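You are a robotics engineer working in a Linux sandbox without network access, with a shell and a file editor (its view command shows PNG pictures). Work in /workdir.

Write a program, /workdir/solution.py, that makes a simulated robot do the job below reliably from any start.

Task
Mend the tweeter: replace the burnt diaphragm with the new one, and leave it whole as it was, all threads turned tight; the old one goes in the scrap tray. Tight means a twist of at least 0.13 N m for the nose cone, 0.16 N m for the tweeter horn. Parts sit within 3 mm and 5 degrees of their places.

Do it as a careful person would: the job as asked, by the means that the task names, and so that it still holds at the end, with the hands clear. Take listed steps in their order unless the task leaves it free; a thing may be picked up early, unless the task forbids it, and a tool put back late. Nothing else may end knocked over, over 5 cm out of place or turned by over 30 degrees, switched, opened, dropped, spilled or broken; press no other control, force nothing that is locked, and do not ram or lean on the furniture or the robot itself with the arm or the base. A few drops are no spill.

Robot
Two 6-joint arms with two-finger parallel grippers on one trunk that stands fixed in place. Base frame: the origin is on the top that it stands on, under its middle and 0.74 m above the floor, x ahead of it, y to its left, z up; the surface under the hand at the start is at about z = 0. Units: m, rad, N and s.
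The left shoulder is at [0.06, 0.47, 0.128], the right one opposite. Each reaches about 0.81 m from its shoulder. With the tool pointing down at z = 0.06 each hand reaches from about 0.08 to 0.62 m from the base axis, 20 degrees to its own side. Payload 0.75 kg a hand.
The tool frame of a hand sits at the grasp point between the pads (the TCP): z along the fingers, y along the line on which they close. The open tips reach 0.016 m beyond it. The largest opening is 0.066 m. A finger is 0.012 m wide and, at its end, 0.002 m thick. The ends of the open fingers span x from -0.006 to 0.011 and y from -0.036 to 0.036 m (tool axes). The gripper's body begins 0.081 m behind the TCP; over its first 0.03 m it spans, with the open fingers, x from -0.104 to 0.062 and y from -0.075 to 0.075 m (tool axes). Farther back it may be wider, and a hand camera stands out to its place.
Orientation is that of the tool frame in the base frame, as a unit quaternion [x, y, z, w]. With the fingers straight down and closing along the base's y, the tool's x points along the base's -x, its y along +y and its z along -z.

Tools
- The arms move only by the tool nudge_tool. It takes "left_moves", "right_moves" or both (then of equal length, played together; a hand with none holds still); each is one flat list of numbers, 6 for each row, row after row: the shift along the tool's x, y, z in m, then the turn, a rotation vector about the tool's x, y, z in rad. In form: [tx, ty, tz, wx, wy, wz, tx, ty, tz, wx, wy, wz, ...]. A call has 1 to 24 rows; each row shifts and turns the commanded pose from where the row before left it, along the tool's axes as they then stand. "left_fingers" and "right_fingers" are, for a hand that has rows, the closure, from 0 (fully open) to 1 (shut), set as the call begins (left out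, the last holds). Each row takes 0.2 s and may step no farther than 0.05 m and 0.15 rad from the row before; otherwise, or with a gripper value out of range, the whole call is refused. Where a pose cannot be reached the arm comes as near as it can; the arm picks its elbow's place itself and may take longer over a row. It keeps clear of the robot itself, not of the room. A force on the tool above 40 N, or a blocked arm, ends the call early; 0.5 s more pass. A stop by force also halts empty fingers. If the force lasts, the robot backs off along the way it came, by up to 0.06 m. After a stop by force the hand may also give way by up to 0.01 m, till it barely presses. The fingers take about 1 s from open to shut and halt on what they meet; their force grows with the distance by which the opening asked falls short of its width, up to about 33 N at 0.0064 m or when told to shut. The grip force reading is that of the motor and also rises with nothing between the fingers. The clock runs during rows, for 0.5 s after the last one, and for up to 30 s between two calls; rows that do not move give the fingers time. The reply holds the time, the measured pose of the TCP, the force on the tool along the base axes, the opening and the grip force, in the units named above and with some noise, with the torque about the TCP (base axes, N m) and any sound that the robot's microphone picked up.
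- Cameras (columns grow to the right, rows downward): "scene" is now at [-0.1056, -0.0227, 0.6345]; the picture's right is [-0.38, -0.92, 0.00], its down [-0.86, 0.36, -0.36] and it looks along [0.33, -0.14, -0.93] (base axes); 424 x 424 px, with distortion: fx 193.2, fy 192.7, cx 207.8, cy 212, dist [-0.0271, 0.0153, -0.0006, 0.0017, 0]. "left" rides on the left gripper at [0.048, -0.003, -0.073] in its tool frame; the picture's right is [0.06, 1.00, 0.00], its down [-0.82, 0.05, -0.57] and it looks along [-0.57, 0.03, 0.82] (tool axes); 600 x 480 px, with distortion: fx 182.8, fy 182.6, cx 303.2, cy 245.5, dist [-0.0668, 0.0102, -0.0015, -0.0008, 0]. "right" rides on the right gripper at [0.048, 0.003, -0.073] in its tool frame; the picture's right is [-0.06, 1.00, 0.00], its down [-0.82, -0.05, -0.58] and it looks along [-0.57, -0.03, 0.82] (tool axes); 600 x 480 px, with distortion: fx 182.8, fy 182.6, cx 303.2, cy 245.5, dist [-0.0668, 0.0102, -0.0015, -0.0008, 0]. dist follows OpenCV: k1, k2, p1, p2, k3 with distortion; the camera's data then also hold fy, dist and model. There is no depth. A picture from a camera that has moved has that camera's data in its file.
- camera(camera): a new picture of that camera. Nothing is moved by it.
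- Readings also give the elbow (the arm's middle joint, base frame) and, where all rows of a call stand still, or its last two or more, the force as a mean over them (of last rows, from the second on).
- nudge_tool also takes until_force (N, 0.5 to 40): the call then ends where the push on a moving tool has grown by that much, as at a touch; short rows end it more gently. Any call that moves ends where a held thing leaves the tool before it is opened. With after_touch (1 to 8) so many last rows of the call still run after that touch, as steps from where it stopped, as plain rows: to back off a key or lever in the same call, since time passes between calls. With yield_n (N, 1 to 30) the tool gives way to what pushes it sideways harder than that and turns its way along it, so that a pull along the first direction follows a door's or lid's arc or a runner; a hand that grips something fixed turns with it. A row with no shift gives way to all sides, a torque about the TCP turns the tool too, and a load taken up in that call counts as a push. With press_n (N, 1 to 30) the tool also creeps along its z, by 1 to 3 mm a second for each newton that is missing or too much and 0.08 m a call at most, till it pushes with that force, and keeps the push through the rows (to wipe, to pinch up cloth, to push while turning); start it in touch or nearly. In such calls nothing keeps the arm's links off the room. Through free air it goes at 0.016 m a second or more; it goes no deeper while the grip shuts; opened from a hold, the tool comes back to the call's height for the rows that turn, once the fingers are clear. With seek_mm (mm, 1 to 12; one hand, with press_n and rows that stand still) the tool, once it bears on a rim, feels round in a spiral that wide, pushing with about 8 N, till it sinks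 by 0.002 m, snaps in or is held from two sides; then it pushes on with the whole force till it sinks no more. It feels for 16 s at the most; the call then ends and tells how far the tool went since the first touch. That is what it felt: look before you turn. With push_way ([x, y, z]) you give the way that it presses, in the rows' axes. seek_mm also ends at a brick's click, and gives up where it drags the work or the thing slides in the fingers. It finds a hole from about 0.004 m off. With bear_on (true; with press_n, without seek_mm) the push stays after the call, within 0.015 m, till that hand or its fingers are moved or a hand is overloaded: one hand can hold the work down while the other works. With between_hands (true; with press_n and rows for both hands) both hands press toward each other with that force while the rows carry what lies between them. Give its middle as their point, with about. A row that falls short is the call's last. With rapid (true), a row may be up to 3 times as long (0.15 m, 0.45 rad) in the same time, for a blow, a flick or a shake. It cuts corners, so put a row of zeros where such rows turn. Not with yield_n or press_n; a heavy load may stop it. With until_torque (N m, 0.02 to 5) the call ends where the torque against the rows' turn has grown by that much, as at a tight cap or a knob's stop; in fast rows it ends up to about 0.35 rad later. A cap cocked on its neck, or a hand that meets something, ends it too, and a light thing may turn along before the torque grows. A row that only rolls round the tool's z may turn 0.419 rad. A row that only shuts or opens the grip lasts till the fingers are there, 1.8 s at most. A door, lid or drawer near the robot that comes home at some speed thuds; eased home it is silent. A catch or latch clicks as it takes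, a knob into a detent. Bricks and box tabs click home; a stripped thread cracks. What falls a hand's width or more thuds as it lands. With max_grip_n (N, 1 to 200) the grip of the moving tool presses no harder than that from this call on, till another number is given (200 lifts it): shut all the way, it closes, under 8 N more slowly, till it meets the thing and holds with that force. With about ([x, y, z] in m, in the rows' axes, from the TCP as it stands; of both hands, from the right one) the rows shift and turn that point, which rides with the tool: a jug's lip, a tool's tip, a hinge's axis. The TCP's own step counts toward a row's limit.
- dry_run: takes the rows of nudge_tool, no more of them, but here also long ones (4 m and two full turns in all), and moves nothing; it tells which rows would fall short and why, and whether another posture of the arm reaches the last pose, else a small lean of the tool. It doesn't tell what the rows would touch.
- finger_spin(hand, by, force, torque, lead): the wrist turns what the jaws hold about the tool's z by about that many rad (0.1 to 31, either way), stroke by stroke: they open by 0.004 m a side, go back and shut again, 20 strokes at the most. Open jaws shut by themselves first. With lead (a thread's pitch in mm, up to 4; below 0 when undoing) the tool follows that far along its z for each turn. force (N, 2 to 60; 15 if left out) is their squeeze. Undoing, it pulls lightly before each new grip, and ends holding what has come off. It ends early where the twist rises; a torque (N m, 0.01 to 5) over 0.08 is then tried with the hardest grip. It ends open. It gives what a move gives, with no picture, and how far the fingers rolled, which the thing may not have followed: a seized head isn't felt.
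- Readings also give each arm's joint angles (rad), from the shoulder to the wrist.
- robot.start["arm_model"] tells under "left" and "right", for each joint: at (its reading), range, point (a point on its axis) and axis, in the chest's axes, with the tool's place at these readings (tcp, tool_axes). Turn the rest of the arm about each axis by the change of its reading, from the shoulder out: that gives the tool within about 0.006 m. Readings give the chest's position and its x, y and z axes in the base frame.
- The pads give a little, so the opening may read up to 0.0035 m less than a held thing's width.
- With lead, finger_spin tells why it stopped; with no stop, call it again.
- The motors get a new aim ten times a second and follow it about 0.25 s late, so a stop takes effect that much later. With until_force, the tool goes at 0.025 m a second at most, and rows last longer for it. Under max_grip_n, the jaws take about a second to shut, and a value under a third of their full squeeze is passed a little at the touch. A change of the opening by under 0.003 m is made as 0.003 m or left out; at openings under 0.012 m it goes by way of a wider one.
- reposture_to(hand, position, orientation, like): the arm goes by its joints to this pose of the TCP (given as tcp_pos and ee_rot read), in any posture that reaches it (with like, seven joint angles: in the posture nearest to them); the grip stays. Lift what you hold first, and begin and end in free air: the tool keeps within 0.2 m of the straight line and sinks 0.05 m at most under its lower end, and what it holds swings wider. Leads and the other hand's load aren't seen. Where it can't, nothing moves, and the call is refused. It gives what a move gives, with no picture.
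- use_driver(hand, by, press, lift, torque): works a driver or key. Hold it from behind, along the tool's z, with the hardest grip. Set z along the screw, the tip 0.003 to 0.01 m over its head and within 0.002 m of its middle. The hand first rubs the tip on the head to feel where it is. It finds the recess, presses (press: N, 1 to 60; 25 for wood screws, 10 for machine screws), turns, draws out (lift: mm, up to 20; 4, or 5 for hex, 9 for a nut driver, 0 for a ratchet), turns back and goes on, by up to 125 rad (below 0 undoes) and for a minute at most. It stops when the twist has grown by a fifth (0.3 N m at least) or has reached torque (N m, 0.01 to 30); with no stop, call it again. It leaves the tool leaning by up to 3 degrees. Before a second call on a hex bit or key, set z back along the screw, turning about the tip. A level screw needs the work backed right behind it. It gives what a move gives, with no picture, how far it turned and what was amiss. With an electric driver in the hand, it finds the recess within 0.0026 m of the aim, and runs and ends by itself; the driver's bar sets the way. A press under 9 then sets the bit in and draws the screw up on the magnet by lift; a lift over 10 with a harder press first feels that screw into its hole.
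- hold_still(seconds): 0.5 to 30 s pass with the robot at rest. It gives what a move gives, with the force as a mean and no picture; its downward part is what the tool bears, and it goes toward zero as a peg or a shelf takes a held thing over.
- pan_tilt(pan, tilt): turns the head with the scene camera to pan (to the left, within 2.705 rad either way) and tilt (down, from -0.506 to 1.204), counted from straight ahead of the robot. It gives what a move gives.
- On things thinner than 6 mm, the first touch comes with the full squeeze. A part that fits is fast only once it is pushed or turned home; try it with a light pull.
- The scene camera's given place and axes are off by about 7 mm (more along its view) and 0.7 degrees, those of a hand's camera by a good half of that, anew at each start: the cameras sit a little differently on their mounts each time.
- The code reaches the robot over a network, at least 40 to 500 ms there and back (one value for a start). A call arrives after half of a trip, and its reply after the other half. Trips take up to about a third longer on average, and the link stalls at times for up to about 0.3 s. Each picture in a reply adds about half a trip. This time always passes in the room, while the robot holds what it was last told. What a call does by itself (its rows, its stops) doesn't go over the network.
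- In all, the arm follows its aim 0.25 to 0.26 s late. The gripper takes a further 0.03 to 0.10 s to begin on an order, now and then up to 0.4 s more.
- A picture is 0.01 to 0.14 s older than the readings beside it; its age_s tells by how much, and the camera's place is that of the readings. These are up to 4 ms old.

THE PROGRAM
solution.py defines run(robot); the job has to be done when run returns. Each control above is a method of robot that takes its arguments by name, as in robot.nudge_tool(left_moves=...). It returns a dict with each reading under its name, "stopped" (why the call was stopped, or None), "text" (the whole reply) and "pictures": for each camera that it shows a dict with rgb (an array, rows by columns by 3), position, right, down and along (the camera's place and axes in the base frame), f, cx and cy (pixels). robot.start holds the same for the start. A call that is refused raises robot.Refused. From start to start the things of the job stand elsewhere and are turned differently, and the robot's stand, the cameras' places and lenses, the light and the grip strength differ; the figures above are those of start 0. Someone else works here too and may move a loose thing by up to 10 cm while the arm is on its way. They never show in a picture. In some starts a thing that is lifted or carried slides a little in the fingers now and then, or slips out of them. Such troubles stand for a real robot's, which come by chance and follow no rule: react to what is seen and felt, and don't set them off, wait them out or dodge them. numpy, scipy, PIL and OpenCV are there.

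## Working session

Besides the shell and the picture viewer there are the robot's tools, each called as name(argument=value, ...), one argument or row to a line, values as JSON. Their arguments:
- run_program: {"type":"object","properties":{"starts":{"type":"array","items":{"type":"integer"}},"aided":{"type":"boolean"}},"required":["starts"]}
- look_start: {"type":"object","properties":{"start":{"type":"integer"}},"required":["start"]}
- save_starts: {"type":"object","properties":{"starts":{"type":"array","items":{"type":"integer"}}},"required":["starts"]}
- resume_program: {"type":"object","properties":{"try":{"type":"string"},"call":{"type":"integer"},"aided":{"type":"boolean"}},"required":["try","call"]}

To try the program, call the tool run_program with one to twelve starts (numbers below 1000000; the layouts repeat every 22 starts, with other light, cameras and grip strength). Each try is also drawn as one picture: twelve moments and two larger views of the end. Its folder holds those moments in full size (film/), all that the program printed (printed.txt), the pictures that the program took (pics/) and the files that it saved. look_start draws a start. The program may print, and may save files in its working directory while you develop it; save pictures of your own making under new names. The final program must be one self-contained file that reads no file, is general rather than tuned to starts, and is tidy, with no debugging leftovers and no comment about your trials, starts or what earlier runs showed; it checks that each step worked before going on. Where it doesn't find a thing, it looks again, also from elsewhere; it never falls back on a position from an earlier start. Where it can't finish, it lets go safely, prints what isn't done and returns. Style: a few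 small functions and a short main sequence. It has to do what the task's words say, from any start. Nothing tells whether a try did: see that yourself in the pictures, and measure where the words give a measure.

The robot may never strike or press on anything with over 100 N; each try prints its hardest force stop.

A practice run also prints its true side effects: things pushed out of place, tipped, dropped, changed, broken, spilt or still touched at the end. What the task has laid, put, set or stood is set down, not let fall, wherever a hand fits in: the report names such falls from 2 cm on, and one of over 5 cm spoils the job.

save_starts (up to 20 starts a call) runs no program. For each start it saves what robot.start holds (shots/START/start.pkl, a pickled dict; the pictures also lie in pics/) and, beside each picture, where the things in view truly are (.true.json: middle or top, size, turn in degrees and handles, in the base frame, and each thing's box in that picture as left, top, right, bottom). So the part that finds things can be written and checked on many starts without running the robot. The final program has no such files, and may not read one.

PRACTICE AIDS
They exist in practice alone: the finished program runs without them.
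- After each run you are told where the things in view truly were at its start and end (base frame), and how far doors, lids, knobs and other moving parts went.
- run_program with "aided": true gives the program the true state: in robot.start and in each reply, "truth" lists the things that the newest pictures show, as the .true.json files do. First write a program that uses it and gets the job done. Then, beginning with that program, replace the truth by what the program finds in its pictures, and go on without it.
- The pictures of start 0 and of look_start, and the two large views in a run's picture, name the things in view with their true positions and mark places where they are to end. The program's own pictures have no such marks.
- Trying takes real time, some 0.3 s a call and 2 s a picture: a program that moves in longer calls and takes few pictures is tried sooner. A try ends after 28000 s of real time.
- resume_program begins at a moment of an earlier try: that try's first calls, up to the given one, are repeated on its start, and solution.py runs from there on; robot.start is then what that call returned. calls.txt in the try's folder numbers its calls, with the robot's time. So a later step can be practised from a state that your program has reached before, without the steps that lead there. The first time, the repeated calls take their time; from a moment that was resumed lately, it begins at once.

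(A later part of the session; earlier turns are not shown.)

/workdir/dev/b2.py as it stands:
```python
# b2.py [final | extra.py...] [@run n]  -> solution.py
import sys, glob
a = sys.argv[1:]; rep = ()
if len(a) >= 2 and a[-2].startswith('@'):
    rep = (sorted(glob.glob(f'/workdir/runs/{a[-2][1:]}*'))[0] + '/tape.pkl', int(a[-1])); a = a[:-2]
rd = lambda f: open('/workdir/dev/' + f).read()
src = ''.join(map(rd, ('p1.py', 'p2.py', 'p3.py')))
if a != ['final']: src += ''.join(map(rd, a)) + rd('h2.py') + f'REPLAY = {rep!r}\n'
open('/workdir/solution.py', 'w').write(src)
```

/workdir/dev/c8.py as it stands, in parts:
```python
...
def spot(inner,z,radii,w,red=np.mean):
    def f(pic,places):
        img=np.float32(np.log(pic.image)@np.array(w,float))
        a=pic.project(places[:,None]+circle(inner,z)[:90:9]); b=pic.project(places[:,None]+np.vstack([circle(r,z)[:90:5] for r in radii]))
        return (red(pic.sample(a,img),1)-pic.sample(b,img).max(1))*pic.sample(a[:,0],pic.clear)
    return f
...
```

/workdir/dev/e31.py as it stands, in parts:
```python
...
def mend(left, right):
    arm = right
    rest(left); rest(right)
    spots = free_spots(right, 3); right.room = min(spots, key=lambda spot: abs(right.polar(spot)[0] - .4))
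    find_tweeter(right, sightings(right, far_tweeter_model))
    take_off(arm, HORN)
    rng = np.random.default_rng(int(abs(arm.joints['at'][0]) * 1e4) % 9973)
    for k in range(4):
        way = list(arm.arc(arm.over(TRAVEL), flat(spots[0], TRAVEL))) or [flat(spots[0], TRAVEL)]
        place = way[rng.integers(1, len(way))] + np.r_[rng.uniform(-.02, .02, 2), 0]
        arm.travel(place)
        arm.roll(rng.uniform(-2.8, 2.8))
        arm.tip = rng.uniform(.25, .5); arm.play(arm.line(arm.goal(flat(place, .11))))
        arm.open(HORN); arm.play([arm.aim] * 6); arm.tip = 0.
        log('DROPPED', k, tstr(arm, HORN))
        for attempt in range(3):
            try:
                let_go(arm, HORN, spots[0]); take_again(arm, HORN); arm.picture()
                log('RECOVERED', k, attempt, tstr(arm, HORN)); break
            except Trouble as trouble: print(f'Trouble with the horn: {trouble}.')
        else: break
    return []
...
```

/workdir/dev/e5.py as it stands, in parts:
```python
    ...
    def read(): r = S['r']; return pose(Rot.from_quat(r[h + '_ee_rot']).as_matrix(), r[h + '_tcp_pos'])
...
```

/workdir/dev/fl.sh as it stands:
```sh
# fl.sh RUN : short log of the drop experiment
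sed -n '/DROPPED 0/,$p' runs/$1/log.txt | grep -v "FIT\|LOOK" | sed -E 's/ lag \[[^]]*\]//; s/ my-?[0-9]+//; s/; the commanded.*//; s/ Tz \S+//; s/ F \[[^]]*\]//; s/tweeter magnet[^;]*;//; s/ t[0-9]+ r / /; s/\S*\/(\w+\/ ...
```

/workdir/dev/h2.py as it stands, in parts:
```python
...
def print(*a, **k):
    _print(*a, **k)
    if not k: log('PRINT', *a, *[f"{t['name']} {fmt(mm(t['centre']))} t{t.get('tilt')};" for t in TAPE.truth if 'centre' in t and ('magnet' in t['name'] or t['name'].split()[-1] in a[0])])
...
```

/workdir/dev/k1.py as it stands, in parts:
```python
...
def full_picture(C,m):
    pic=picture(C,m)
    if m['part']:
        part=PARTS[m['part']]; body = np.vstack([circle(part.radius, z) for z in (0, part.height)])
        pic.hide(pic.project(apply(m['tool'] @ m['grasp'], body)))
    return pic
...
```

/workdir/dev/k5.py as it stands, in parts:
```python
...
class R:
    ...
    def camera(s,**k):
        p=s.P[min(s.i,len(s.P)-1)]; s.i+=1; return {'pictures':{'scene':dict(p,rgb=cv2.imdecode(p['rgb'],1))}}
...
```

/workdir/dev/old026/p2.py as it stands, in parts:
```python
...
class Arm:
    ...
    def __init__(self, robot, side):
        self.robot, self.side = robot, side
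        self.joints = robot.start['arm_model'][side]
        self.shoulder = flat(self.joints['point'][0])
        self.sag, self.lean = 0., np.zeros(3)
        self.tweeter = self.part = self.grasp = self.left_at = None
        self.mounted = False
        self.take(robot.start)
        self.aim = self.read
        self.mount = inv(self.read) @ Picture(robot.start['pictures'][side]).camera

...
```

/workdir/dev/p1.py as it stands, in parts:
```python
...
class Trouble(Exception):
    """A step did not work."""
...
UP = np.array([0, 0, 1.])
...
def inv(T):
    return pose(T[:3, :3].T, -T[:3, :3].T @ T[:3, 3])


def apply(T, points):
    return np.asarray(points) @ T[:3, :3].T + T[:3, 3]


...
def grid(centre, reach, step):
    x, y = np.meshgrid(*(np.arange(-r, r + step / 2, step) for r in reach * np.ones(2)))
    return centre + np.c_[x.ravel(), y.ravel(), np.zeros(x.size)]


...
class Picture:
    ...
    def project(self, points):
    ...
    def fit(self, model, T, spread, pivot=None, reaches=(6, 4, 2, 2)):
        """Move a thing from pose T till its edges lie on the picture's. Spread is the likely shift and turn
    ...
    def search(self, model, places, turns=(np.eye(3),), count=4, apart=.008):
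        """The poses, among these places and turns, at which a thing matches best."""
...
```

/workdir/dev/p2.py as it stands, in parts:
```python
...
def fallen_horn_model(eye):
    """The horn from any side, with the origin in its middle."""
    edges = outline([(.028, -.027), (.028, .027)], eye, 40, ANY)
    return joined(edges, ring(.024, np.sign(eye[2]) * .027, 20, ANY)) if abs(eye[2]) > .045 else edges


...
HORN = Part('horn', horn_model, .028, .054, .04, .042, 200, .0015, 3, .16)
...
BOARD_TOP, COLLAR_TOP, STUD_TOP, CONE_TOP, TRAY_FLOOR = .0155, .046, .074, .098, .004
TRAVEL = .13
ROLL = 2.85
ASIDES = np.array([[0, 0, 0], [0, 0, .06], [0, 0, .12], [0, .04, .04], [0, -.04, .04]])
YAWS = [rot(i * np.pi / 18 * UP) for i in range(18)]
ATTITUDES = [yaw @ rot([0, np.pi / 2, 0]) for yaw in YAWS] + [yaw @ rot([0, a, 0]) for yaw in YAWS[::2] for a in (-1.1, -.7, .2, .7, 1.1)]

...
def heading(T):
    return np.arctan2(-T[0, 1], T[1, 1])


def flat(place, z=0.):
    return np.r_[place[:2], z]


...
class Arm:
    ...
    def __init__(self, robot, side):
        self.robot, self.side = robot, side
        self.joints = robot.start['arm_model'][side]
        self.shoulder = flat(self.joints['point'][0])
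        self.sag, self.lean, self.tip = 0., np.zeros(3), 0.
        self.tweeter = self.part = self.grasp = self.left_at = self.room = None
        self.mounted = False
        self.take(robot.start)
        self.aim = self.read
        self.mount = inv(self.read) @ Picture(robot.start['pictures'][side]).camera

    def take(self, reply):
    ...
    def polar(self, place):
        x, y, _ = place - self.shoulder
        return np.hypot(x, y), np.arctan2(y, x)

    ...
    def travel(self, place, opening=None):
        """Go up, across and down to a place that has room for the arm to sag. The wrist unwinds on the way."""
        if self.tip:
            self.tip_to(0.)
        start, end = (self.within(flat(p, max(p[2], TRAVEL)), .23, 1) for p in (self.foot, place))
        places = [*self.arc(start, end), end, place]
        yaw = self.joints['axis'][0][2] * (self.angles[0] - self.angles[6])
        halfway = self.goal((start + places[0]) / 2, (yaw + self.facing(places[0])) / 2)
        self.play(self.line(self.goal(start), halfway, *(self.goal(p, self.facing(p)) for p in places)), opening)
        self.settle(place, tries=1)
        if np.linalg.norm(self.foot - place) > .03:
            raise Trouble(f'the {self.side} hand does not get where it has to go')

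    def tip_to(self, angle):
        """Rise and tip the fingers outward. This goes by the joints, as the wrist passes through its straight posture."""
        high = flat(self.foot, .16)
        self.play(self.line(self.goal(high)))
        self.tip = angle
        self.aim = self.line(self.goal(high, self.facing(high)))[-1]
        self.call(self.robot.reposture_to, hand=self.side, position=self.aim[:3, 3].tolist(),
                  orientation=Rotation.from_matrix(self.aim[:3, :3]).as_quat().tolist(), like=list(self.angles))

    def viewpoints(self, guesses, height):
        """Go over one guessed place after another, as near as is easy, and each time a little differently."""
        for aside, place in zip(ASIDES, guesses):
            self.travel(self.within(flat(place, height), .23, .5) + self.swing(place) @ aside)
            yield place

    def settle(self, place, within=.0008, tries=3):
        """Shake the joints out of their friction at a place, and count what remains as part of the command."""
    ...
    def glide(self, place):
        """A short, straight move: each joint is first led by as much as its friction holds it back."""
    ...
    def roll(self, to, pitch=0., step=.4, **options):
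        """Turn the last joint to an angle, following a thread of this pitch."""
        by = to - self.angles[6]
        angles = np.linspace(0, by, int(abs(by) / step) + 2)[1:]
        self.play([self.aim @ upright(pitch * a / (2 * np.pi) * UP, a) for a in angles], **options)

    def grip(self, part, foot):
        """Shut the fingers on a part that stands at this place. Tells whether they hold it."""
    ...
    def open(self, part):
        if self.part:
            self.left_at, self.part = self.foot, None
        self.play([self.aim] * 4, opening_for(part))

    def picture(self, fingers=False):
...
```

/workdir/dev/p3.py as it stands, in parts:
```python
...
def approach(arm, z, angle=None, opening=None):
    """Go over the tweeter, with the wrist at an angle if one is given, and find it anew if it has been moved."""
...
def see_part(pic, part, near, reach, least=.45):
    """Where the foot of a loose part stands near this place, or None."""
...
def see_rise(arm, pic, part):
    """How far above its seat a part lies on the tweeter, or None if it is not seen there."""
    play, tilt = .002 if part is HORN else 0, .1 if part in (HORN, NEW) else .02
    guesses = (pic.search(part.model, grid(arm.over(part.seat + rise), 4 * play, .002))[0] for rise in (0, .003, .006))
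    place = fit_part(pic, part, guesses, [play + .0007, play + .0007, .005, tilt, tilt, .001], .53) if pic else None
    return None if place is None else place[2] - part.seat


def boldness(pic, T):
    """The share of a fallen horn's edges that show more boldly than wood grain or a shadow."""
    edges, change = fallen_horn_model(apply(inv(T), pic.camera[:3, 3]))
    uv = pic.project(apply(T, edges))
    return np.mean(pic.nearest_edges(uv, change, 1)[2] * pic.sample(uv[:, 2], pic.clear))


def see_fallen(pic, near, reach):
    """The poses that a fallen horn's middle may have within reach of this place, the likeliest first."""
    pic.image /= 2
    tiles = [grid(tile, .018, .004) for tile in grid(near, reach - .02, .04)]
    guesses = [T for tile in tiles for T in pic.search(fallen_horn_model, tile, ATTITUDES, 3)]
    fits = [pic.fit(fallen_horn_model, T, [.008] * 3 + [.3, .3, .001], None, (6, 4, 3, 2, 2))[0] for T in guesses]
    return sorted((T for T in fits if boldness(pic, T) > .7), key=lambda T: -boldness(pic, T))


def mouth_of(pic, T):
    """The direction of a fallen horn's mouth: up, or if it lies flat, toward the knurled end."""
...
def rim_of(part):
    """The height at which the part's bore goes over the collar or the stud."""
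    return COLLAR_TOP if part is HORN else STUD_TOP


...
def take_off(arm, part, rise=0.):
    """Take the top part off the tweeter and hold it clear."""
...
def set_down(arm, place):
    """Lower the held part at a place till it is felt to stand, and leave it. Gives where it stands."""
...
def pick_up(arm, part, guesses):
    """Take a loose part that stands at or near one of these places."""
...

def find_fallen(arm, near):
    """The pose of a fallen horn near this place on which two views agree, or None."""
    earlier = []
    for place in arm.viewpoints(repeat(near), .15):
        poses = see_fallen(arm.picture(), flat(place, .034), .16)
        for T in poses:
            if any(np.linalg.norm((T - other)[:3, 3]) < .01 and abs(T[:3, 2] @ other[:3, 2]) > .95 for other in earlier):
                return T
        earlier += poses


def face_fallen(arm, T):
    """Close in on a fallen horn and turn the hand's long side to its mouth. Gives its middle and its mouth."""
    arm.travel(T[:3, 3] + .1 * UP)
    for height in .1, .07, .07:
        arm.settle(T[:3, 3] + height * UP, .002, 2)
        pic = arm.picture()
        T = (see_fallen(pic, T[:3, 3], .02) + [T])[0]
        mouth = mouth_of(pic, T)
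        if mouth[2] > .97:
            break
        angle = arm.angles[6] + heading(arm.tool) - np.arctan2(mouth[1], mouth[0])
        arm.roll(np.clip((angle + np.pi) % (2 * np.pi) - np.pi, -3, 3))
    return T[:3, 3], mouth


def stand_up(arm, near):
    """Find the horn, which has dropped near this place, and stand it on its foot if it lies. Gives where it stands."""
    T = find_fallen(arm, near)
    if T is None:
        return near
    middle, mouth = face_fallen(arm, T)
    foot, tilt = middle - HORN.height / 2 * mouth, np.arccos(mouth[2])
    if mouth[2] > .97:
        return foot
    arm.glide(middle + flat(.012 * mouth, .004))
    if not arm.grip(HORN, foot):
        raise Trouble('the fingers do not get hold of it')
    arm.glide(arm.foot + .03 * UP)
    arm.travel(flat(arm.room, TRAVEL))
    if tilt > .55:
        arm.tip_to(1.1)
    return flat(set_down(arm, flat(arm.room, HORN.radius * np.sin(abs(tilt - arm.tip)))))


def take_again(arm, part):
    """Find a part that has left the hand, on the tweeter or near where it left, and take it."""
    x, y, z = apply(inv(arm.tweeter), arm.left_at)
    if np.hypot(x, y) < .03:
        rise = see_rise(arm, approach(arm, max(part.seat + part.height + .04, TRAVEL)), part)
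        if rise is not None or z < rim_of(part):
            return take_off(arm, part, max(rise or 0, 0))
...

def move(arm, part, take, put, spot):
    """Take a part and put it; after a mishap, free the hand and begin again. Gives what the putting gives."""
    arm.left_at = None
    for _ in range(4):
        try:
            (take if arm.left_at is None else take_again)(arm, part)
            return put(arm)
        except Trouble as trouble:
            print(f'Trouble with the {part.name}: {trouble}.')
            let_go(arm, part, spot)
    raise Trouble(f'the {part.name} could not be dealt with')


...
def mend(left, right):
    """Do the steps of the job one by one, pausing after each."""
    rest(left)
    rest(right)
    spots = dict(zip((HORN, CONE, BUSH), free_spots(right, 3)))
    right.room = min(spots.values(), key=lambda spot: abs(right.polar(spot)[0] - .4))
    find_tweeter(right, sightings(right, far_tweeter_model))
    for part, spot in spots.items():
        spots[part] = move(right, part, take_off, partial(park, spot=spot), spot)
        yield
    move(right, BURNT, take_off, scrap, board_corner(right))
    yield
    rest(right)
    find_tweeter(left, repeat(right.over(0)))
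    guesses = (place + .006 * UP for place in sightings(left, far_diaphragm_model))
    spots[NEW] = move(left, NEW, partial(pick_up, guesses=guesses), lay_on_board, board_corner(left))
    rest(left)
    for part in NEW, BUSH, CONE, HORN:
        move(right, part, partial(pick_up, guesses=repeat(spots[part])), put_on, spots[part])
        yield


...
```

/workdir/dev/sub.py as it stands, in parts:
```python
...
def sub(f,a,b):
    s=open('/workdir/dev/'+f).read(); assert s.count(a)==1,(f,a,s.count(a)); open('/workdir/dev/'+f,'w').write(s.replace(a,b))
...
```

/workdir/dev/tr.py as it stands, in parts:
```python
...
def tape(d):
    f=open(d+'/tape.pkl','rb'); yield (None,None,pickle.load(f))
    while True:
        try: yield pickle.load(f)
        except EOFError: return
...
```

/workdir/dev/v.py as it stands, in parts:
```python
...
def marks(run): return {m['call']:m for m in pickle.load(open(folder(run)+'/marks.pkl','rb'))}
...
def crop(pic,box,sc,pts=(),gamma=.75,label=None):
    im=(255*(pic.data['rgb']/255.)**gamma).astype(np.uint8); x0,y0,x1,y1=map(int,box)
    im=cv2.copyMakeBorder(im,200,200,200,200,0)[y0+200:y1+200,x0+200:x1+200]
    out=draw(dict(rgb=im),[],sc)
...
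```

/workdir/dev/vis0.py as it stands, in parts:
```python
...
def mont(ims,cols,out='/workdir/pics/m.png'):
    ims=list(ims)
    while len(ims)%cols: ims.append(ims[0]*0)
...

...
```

View /workdir/pics/m.png

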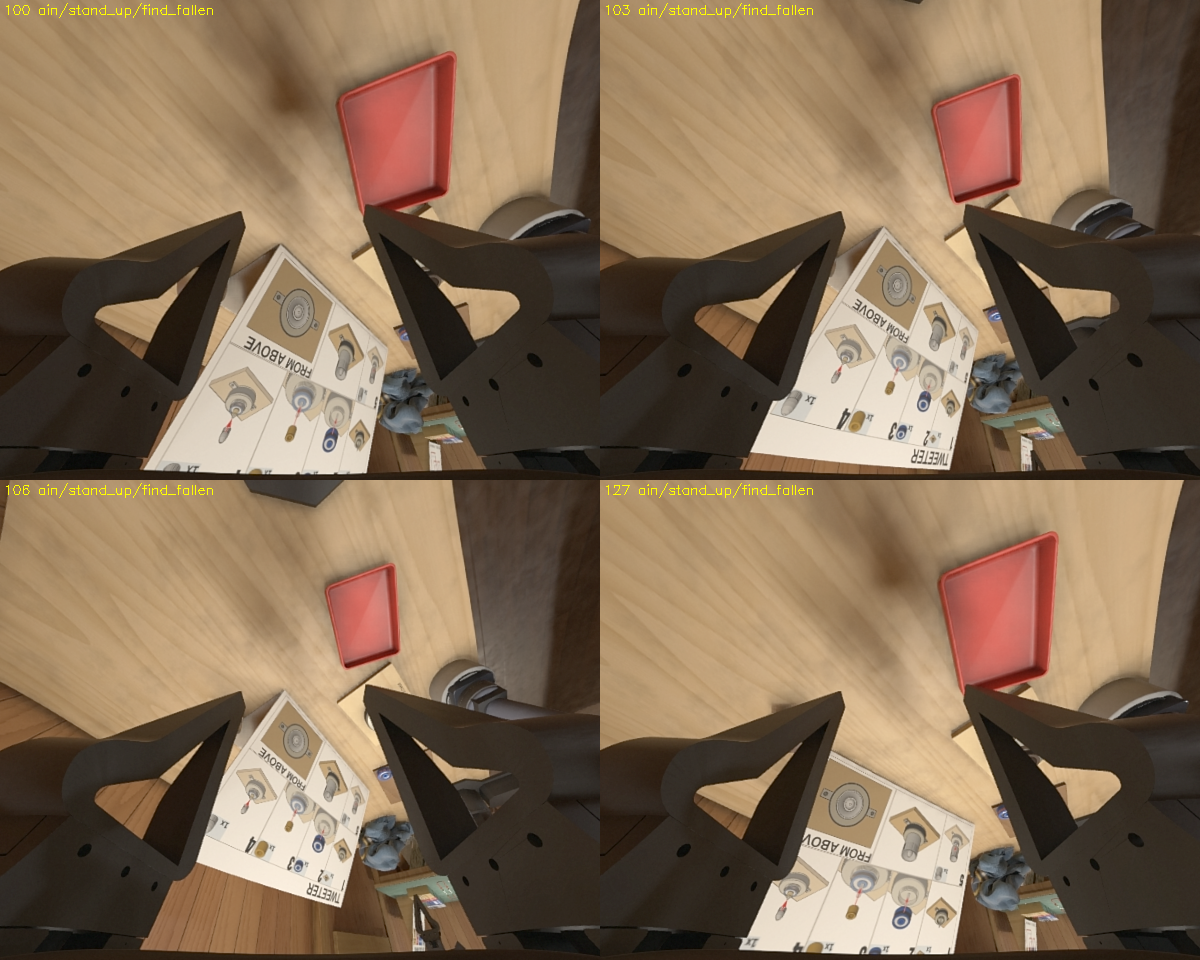

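```bash
cd /workdir; bash dev/fl.sh 030_start9 170 | grep -v tip_to | head -40; cat > dev/m3.py <<'E'
from k1 import *
ims=[]
for run,ks in (('030_start9',(78,84,135,139,228,231,267,270)),('030_start13',(114,147,183)),('030_start18',(114,))):
    M=marks(run); C=tape(run)
    for k in ks:
        m=M[k]; pic=full_picture(C,m); near=flat(m['tool'][:3,3],.03)
        pic.image/=2
        G=pic.search(fallen_horn_model,grid(near,.024,.004),ATTITUDES[:18],4)
        F=[pic.fit(fallen_horn_model,T,[.008]*3+[.3,.3,.001],None,(10,6,4,3,2,2))[0] for T in G]
        T=max(F,key=lambda T:boldness(pic,T))
        uv=pic.project(apply(T,fallen_horn_model(apply(inv(T),pic.camera[:3,3]))[0][:,2]))
        ims.append(crop(pic,(160,130,460,400),1,[uv],label=f"{k} {boldness(pic,T):.2f} {np.round((T-m['tool'])[:3,3]*1000)} z{T[2,3]*1000:.0f}"))
mont(ims,4)
E
cd dev; python3 m3.py
```

```text
 59 DROPPED 0 TRUE horn [16 -175 1] y208 t90
 65   FALLEN 0.16 true [173 -266 28] 90 82
 68   FALLEN 0.16 0.71 [177 -277 39] t88; 0.70 [335 -168 14] t89; true [173 -266 28] 90 82
 71   FALLEN 0.16 0.91 [178 -276 25] t90; 0.79 [361 -268 33] t21; 0.73 [154 -160 3] t79; true [173 -266 28] 90 82
 74   FALLEN 0.16 0.82 [179 -277 30] t86; true [173 -266 28] 90 82
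 78   FALLEN 0.02 true [173 -266 28] 90 82
 87 stand_up/grip tcp [2.3 -172.3 28.6] tilt [-0.5 -0.4] q6 -1.955 w53 TRUE horn [16 -175 1] y208 t90  
 94 set_down/settle foot [310.4 -414.1 142.5] tilt [50.3 -5.4] q6 0.239 w53.4 TRUE horn [323 -424 149] y326 t29  NOTE right hand out of reach, approached as far as the ar
100 set_down/open tcp [329.4 -416.9 37.8] tilt [50.8 -6.4] q6 -0.047 w66 TRUE horn [302 -421 0] y318 t0  
113 RECOVERED 0 0 TRUE horn [301 -422 18] y318 t0
118 mend/open tcp [45.7 -174.3 150.4] tilt [16.8 12.8] q6 0.429 w65.6 TRUE horn [118 -128 1] y69 t90  NOTE heard: thud
119 DROPPED 1 TRUE horn [118 -128 1] y69 t90
125   FALLEN 0.16 0.80 [284 -225 24] t89; true [275 -219 28] 90 -57
128   FALLEN 0.16 0.82 [285 -223 13] t89; 0.72 [329 -180 38] t81; true [275 -219 28] 90 -57
132   FALLEN 0.02 true [275 -219 28] 90 -57
142 stand_up/grip tcp [130.3 -112.2 26.6] tilt [0.8 0.2] q6 0.232 w52.4 TRUE horn [117 -126 1] y70 t90  
149 set_down/settle foot [309.6 -413.4 134.3] tilt [50.2 -5.2] q6 0.173 w52.4 TRUE horn [315 -424 141] y324 t29  NOTE right hand out of reach, approached as far as the ar
157 set_down/open tcp [327.7 -416.9 43.2] tilt [50.8 -4.9] q6 -0.002 w66 TRUE horn [299 -430 0] y324 t0  
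174 RECOVERED 1 0 TRUE horn [297 -429 19] y324 t0
179 mend/open tcp [95.4 -254.2 151] tilt [-4.8 24.7] q6 -1.756 w65.6 TRUE horn [95 -220 0] y72 t0  NOTE heard: thud
180 DROPPED 2 TRUE horn [95 -220 0] y72 t0
186   FALLEN 0.16 0.92 [262 -309 28] t27; 0.81 [252 -319 31] t4; 0.79 [377 -262 39] t80; true [252 -311 27] 0 -54
189   FALLEN 0.16 1.00 [257 -315 26] t8; 0.84 [363 -272 52] t47; 0.84 [380 -257 25] t88; true [252 -311 27] 0 -54
193   FALLEN 0.02 0.77 [261 -317 22] t10; true [252 -311 27] 0 -54
206 RECOVERED 2 0 TRUE horn [95 -221 19] y72 t0
211 mend/open tcp [115.7 -258.5 151.1] tilt [-13.3 20.8] q6 -2.091 w65.6 TRUE horn [73 -192 1] y160 t90  NOTE heard: thud
212 DROPPED 3 TRUE horn [73 -192 1] y160 t90
218   FALLEN 0.16 0.94 [231 -290 28] t89; 0.76 [341 -328 38] t65; 0.73 [358 -327 26] t89; true [230 -283 28] 90 34
221   FALLEN 0.16 0.97 [230 -289 27] t89; 0.91 [365 -263 44] t19; 0.78 [376 -256 33] t31; true [230 -283 28] 90 34
225   FALLEN 0.02 0.92 [236 -292 28] t89; true [230 -283 28] 90 34
234 stand_up/grip tcp [59.3 -177.9 26.7] tilt [-0.7 -0.1] q6 -1.323 w53 TRUE horn [71 -192 1] y160 t90  
241 set_down/settle foot [306.7 -416 140.8] tilt [50.2 -5.6] q6 0.171 w53 TRUE horn [320 -427 148] y25 t28  NOTE right hand out of reach, approached as far as the arm can
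242 set_down/settle foot [306.9 -415.9 139.4] tilt [50.2 -5.6] q6 0.175 w53 TRUE horn [320 -427 146] y25 t28  NOTE right hand out of reach, approached as far as the arm c
243 set_down/glide foot [307.9 -415.4 134.4] tilt [50 -5.5] q6 0.183 w53 TRUE horn [321 -427 141] y25 t29  NOTE right hand out of reach, approached as far as the arm can:
245 REFUSED row 1 steps farther than a row can; nothing moved
245 PRINT Trouble with the horn: row 1 steps farther than a row can; nothing moved.  tweeter horn [483 -517 160] t28;
253 set_down/open tcp [195.7 -410.1 16.7] tilt [0.4 -0.4] q6 0.017 w64.9 TRUE horn [191 -414 1] y27 t90  
257   FALLEN 0.16 0.89 [349 -502 25] t88; true [347 -504 28] 90 -98
260   FALLEN 0.16 0.91 [349 -502 24] t88; true [347 -504 28] 90 -98
264   FALLEN 0.02 0.78 [348 -504 26] t89; true [347 -504 28] 90 -98
```

View /workdir/pics/m.png

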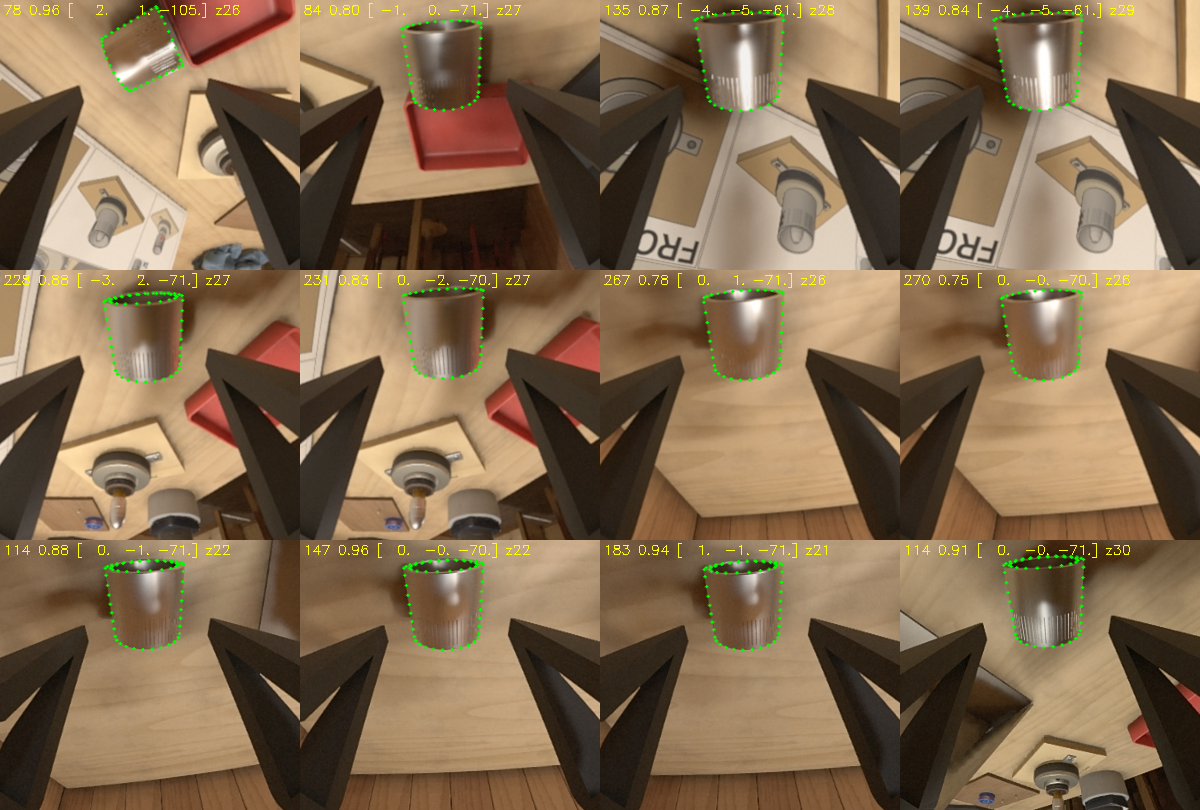

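```bash
cd /workdir/dev; cat sub.py; mkdir -p old030; cp p1.py p2.py p3.py old030/; python3 - <<'E'
from sub import *
sub('p2.py', "for a in (-1.1, -.7, .2, .7, 1.1)]", "for a in (-1.1, -.7, .7, 1.1)]")
sub('p2.py', "self.tweeter = self.part = self.grasp = self.left_at = self.room = None", "self.tweeter = self.part = self.grasp = self.left_at = None")
sub('p2.py', """        if self.tip:
            self.tip_to(0.)
""", """        self.tip = 0.
""")
s=open('p2.py').read(); a=s.index("    def tip_to("); b=s.index("    def viewpoints("); open('p2.py','w').write(s[:a]+s[b:])
sub('p3.py', "    right.room = min(spots.values(), key=lambda spot: abs(right.polar(spot)[0] - .4))\n", "")
s=open('p3.py').read(); a=s.index("def find_fallen("); b=s.index("def move(")
new='''def face_fallen(arm, T):
    """Close in on a fallen horn and turn the hand's long side to its mouth. Gives its middle and its mouth."""
    arm.travel(T[:3, 3] + .1 * UP)
    for height in .1, .07, .07:
        arm.settle(T[:3, 3] + height * UP, .002, 2)
        pic = arm.picture()
        T = (see_fallen(pic, flat(T[:3, 3]), .04) + [T])[0]
        mouth = mouth_of(pic, T)
        angle = arm.angles[6] + heading(arm.tool) - np.arctan2(mouth[1], mouth[0])
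        arm.roll(np.clip((angle + np.pi) % (2 * np.pi) - np.pi, -3, 3))
    return T[:3, 3], mouth


def stand_up(arm, T, spot):
    """Take the horn, which lies in this pose, and tip it onto its foot at the spot. Gives where it stands."""
    middle, mouth = face_fallen(arm, T)
    arm.glide(middle + flat(.012 * mouth, .004))
    if not arm.grip(HORN, middle - HORN.height / 2 * mouth):
        raise Trouble('the fingers do not get hold of it')
    arm.glide(arm.foot + .03 * UP)
    arm.travel(flat(spot, TRAVEL))
    arm.roll(arm.angles[6] - .8)  # Tipping straight outward would lock the wrist.
    tilt = np.arccos(mouth[2])
    arm.tip = min(tilt, 1.)
    arm.settle(flat(spot, .1), tries=1)
    return flat(set_down(arm, flat(spot, HORN.radius * np.sin(tilt - arm.tip))))


def find_dropped_horn(arm, near, spot):
    """Look for the horn round this place; if two views agree that it lies, stand it up. Gives where it stands."""
    earlier = []
    for place in arm.viewpoints(repeat(near), .15):
        pic = arm.picture()
        foot = see_part(pic, HORN, place, .14, .55)
        if foot is not None:
            return foot
        poses = [T for T in see_fallen(pic, flat(place), .16) if (T[:2, 3] < LEAFLET_CORNER).any()]
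        for T in poses:
            if any(np.linalg.norm((T - U)[:3, 3]) < .01 and abs(T[:3, 2] @ U[:3, 2]) > .95 for U in earlier):
                return stand_up(arm, T, spot)
        earlier += poses
    raise Trouble('it is not to be seen')


def take_again(arm, part, spot):
    """Find a part that has left the hand, on the tweeter or near where it left, and take it."""
    x, y, z = apply(inv(arm.tweeter), arm.left_at)
    if np.hypot(x, y) < .03:
        rise = see_rise(arm, approach(arm, max(part.seat + part.height + .04, TRAVEL)), part)
        if rise is not None or z < rim_of(part):
            return take_off(arm, part, max(rise or 0, 0))
    place = flat(arm.left_at, BOARD_TOP * (abs(x) < .08 and abs(y) < .0625))
    pick_up(arm, part, repeat(find_dropped_horn(arm, place, spot) if part is HORN else place))


'''
open('p3.py','w').write(s[:a]+new+s[b:])
sub('p3.py', "            (take if arm.left_at is None else take_again)(arm, part)\n", """            if arm.left_at is None:
                take(arm, part)
            else:
                take_again(arm, part, spot)
""")
sub('p3.py', "tiles = [grid(tile, .018, .004) for tile in grid(near, reach - .02, .04)]", "tiles = [grid(tile, .018, .004) for tile in grid(near + .031 * UP, reach - .02, .04)]")
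sub('p3.py', "[.3, .3, .001], None, (6, 4, 3, 2, 2))[0]", "[.3, .3, .001], None, (8, 6, 4, 3, 2, 2))[0]")
sub('p2.py', "TRAVEL = .13\n", "LEAFLET_CORNER = .3, -.36  # The leaflet, with its drawings of the horn, stands ahead and to the left of this.\nTRAVEL = .13\n")
sub('e31.py', "; right.room = min(spots, key=lambda spot: abs(right.polar(spot)[0] - .4))", "")
sub('e31.py', "take_again(arm, HORN);", "take_again(arm, HORN, spots[0]);")
sub('fl.sh', "/ 0.02 / && last02) next; last02 = ($0 ~ / 0.02 /)", "/ 0.04 / && last02) next; last02 = ($0 ~ / 0.04 /)")
E
cat > m4.py <<'E'
from k1 import *
for run in ('030_start9','030_start13','030_start18','029_start13','029_start18'):
    M=marks(run); C=tape(run); out=[]
    for k,m in M.items():
        t=[x for x in m['truth'] if 'horn' in x['name']]
        if 'face_fallen' not in m['tag'] or t[0]['tilt']<45: continue
        pic=full_picture(C,m); P=see_fallen(pic,flat(m['tool'][:3,3]),.04)
        out.append(f"{k}:"+(f"{boldness(pic,P[0]):.2f} t{np.degrees(np.arccos(abs(P[0][2,2]))):.0f} {np.round((P[0][:3,3]-t[0]['centre'])*1000).astype(int)}" if P else 'none'))
    print(run,' | '.join(out))
E
time python3 m4.py
```

```text
import re
def sub(f,a,b):
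    s=open('/workdir/dev/'+f).read(); assert s.count(a)==1,(f,a,s.count(a)); open('/workdir/dev/'+f,'w').write(s.replace(a,b))
def func(f,name,new):
    "replace the function or method of this name"
    s=open('/workdir/dev/'+f).read(); m=re.search(r'^( *)def %s\(.*?(?=\n+\1(?:def |@|class |# )|\n\n\n|\Z)'%name,s,re.S|re.M); assert m,name
    open('/workdir/dev/'+f,'w').write(s[:m.start()]+new.strip('\n')+('\n' if m.end()==len(s) else '')+s[m.end():])
030_start9 78:0.96 t90 [  8 -11  -2] | 81:0.79 t86 [  7 -11   0] | 84:0.80 t86 [  6 -11   0] | 132:0.83 t89 [ 8 -9 -3] | 135:0.87 t90 [  6 -10   0] | 139:0.84 t90 [  6 -10   1] | 225:none | 228:0.90 t88 [ 4 -7 -1] | 231:0.83 t87 [ 4 -8 -1] | 264:0.78 t89 [ 1  0 -2] | 267:0.77 t87 [ 1  1 -1] | 270:0.76 t89 [ 2  1 -2]
030_start13 111:0.96 t88 [-1 -1 -5] | 114:0.88 t89 [-1 -2 -6] | 117:0.86 t89 [-1 -1 -6] | 144:0.94 t88 [ 0  0 -5] | 147:0.96 t90 [ 1  0 -6] | 150:0.96 t90 [ 0  0 -6] | 177:0.80 t84 [-2 -1 -5] | 180:0.95 t90 [ 0  0 -7] | 183:0.94 t90 [ 0 -1 -6]
030_start18 108:0.95 t90 [ 4 -4  2] | 111:0.90 t90 [ 2 -3  3] | 114:0.91 t90 [ 3 -3  2] | 135:0.97 t90 [ 5 -4  2] | 138:0.92 t90 [ 3 -4  3] | 141:0.96 t90 [ 3 -4  3]
029_start13 70:none | 73:0.95 t89 [-2  0 -5] | 76:0.95 t90 [-2  0 -5]
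029_start18 68:0.93 t90 [ 5 -6 -1] | 71:0.89 t90 [ 5 -5  2] | 74:0.89 t89 [ 5 -4  1]
real	0m21.193s
user	0m20.978s
sys	0m0.107s
```

```bash
cd /workdir; python3 dev/b2.py e31.py; python3 -c "import ast;ast.parse(open('solution.py').read())"
```

```text
(no output)
```

run_program(
  starts=[5,7,13,18],
  aided=true,
)

```text
start 5: the program ran to its end; ended at 424 s after 152 calls; force stops 0; side effects: none; picture: runs/031_start5/film.png
truly, at the start (base frame, m): tweeter magnet middle [0.203, 0.024, 0.037], turned -83.0 degrees; new diaphragm middle [0.145, 0.167, 0.016], turned -131.0 degrees; nose cone middle [0.203, 0.024, 0.082], turned -83.0 degrees; tweeter horn middle [0.203, 0.024, 0.067], turned -83.0 degrees; burnt diaphragm middle [0.203, 0.024, 0.047], turned -83.0 degrees; scrap top [0.201, -0.264, 0.004], turned -74.0 degrees; tweeter leaflet middle [0.394, 0.043, 0.133], turned -89.0 degrees; scrap tray middle [0.201, -0.264, 0.014], turned -74.0 degrees; peg board middle [0.147, 0.253, 0.008], turned -74.0 degrees; blue t-shirt middle [0.368, 0.528, 0.044], its own corners (two of the hem, then the upper outer ends) [[0.36, 0.622, 0.003], [0.386, 0.518, 0.002], [0.239, 0.609, 0.012], [0.427, 0.597, 0.001]], the middle of its top edge [0.336, 0.418, 0.005], 12% lying open
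truly, at the end (base frame, m): tweeter magnet middle [0.203, 0.024, 0.037], turned -83.0 degrees; new diaphragm middle [0.145, 0.167, 0.016], turned -131.0 degrees; nose cone middle [0.203, 0.024, 0.082], turned -83.0 degrees; tweeter horn middle [0.189, -0.377, 0.028], turned 78.0 degrees; burnt diaphragm middle [0.203, 0.024, 0.047], turned -83.0 degrees; scrap top [0.201, -0.264, 0.004], turned -74.0 degrees; blue t-shirt middle [0.368, 0.528, 0.044], its own corners (two of the hem, then the upper outer ends) [[0.36, 0.622, 0.003], [0.386, 0.518, 0.002], [0.239, 0.609, 0.012], [0.427, 0.597, 0.001]], the middle of its top edge [0.336, 0.418, 0.005], 12% lying open; scrap tray middle [0.201, -0.264, 0.014], turned -74.0 degrees; peg board middle [0.147, 0.253, 0.008], turned -74.0 degrees; tweeter leaflet middle [0.394, 0.043, 0.133], turned -89.0 degrees
Trouble with the horn: stopped in row 13 (right hand): the arm was blocked (upper arm on something outside); the commanded pose is now the measured one.
Trouble with the horn: stopped in row 13 (right hand): the arm was blocked (upper arm on something outside); the commanded pose is now the measured one.
Trouble with the horn: stopped in row 1 (right hand): the arm was blocked (upper arm on something outside); the commanded pose is now the measured one.
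Not done: take off the horn, take off the nose cone, take off the bush, scrap the burnt diaphragm, fit the new diaphragm, fit the bush, fit the nose cone, fit the horn.

start 7: the program ran to its end; ended at 621 s after 211 calls; force stops 2, the hardest at 53 N; side effects: none; picture: runs/031_start7/film.png
truly, at the start (base frame, m): tweeter magnet middle [0.152, -0.129, 0.037], turned -82.0 degrees; new diaphragm middle [0.104, 0.121, 0.016], turned -163.0 degrees; nose cone middle [0.152, -0.129, 0.082], turned -82.0 degrees; tweeter horn middle [0.152, -0.129, 0.067], turned -82.0 degrees; scrap top [0.115, -0.304, 0.004], turned -94.0 degrees; blue t-shirt middle [0.368, 0.428, 0.044], its own corners (two of the hem, then the upper outer ends) [[0.36, 0.522, 0.003], [0.386, 0.418, 0.002], [0.239, 0.509, 0.012], [0.427, 0.497, 0.001]], the middle of its top edge [0.336, 0.318, 0.005], 12% lying open; tweeter leaflet middle [0.392, -0.12, 0.133], turned -97.0 degrees; scrap tray middle [0.115, -0.304, 0.014], turned -94.0 degrees
truly, at the end (base frame, m): tweeter magnet middle [0.154, -0.127, 0.037], turned -82.0 degrees; new diaphragm middle [0.104, 0.121, 0.016], turned -163.0 degrees; brass bush middle [0.154, -0.127, 0.06], turned -82.0 degrees; nose cone middle [0.154, -0.127, 0.082], turned -82.0 degrees; tweeter horn middle [0.248, -0.428, 0.028], turned -35.0 degrees; burnt diaphragm middle [0.154, -0.127, 0.047], turned -82.0 degrees; scrap top [0.115, -0.304, 0.004], turned -94.0 degrees; blue t-shirt middle [0.368, 0.428, 0.044], its own corners (two of the hem, then the upper outer ends) [[0.36, 0.522, 0.003], [0.386, 0.418, 0.002], [0.239, 0.509, 0.012], [0.427, 0.497, 0.001]], the middle of its top edge [0.336, 0.318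, 0.005], 12% lying open; scrap tray middle [0.115, -0.304, 0.014], turned -94.0 degrees; tweeter leaflet middle [0.397, -0.119, 0.133], turned -95.0 degrees; peg board middle [0.103, 0.167, 0.008], turned -89.0 degrees
Trouble with the horn: stopped in row 18 (right hand): the force on the tool passed its limit at 53 N (the readings are from after the stop); the commanded pose is now the measured one.
Trouble with the horn: the fingers do not get hold of it.
Trouble with the horn: stopped in row 18 (right hand): the force on the tool passed its limit at 51 N (the readings are from after the stop); the commanded pose is now the measured one.
Not done: take off the horn, take off the nose cone, take off the bush, scrap the burnt diaphragm, fit the new diaphragm, fit the bush, fit the nose cone, fit the horn.

start 13: the program ran to its end; ended at 614 s after 248 calls; force stops 0; side effects: none; picture: runs/031_start13/film.png
truly, at the start (base frame, m): tweeter magnet middle [0.16, -0.053, 0.037], turned -82.0 degrees; new diaphragm middle [0.103, 0.13, 0.016], turned -36.0 degrees; nose cone middle [0.16, -0.053, 0.082], turned -82.0 degrees; tweeter horn middle [0.16, -0.053, 0.067], turned -82.0 degrees; scrap top [0.193, -0.274, 0.004], turned -112.0 degrees; tweeter leaflet middle [0.399, -0.068, 0.133], turned -91.0 degrees; peg board middle [0.161, 0.192, 0.008], turned -67.0 degrees; scrap tray middle [0.193, -0.274, 0.014], turned -112.0 degrees; blue t-shirt middle [0.367, 0.428, 0.044], its own corners (two of the hem, then the upper outer ends) [[0.359, 0.522, 0.003], [0.386, 0.418, 0.002], [0.239, 0.509, 0.012], [0.427, 0.497, 0.001]], the middle of its top edge [0.336, 0.318, 0.005], 12% lying open
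truly, at the end (base frame, m): tweeter magnet middle [0.16, -0.054, 0.037], turned -82.0 degrees; new diaphragm middle [0.103, 0.13, 0.016], turned -36.0 degrees; brass bush middle [0.16, -0.054, 0.06], turned -82.0 degrees; nose cone middle [0.16, -0.054, 0.082], turned -82.0 degrees; tweeter horn middle [0.337, -0.475, 0.027], turned 96.0 degrees; burnt diaphragm middle [0.16, -0.054, 0.047], turned -82.0 degrees; scrap top [0.206, -0.263, 0.004], turned -113.0 degrees; blue t-shirt middle [0.367, 0.428, 0.044], its own corners (two of the hem, then the upper outer ends) [[0.359, 0.522, 0.003], [0.386, 0.418, 0.002], [0.239, 0.509, 0.012], [0.427, 0.497, 0.001]], the middle of its top edge [0.336, 0.318, 0.005], 12% lying open; scrap tray middle [0.206, -0.263, 0.014], turned -113.0 degrees; peg board middle [0.161, 0.192, 0.008], turned -67.0 degrees; tweeter leaflet middle [0.399, -0.068, 0.133], turned -91.0 degrees
Not done: take off the horn, take off the nose cone, take off the bush, scrap the burnt diaphragm, fit the new diaphragm, fit the bush, fit the nose cone, fit the horn.

start 18: the program ran to its end; ended at 442 s after 175 calls; force stops 0; side effects: none; picture: runs/031_start18/film.png
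truly, at the start (base frame, m): tweeter magnet middle [0.148, 0.011, 0.037], turned -71.0 degrees; new diaphragm middle [0.144, 0.246, 0.016], turned -102.0 degrees; nose cone middle [0.148, 0.011, 0.082], turned -71.0 degrees; tweeter horn middle [0.148, 0.011, 0.067], turned -71.0 degrees; scrap top [0.13, -0.226, 0.004], turned -69.0 degrees; tweeter leaflet middle [0.402, 0.117, 0.133], turned -91.0 degrees; peg board middle [0.135, 0.246, 0.008], turned -91.0 degrees; scrap tray middle [0.13, -0.226, 0.014], turned -69.0 degrees; blue t-shirt middle [0.367, 0.528, 0.044], its own corners (two of the hem, then the upper outer ends) [[0.359, 0.622, 0.003], [0.386, 0.518, 0.002], [0.239, 0.609, 0.012], [0.427, 0.597, 0.001]], the middle of its top edge [0.336, 0.418, 0.005], 12% lying open
truly, at the end (base frame, m): tweeter magnet middle [0.146, 0.006, 0.037], turned -62.0 degrees; new diaphragm middle [0.144, 0.246, 0.016], turned -102.0 degrees; nose cone middle [0.146, 0.006, 0.082], turned -62.0 degrees; tweeter horn middle [0.257, -0.312, 0.027], turned 79.0 degrees; burnt diaphragm middle [0.146, 0.006, 0.047], turned -62.0 degrees; scrap top [0.13, -0.226, 0.004], turned -69.0 degrees; blue t-shirt middle [0.367, 0.528, 0.044], its own corners (two of the hem, then the upper outer ends) [[0.359, 0.622, 0.003], [0.386, 0.518, 0.002], [0.239, 0.609, 0.012], [0.427, 0.597, 0.001]], the middle of its top edge [0.336, 0.418, 0.005], 12% lying open; peg board middle [0.135, 0.246, 0.008], turned -91.0 degrees; scrap tray middle [0.13, -0.226, 0.014], turned -69.0 degrees; tweeter leaflet middle [0.402, 0.117, 0.133], turned -91.0 degrees
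Stopped: it has slipped out of the fingers.
Not done: take off the horn, take off the nose cone, take off the bush, scrap the burnt diaphragm, fit the new diaphragm, fit the bush, fit the nose cone, fit the horn.
```

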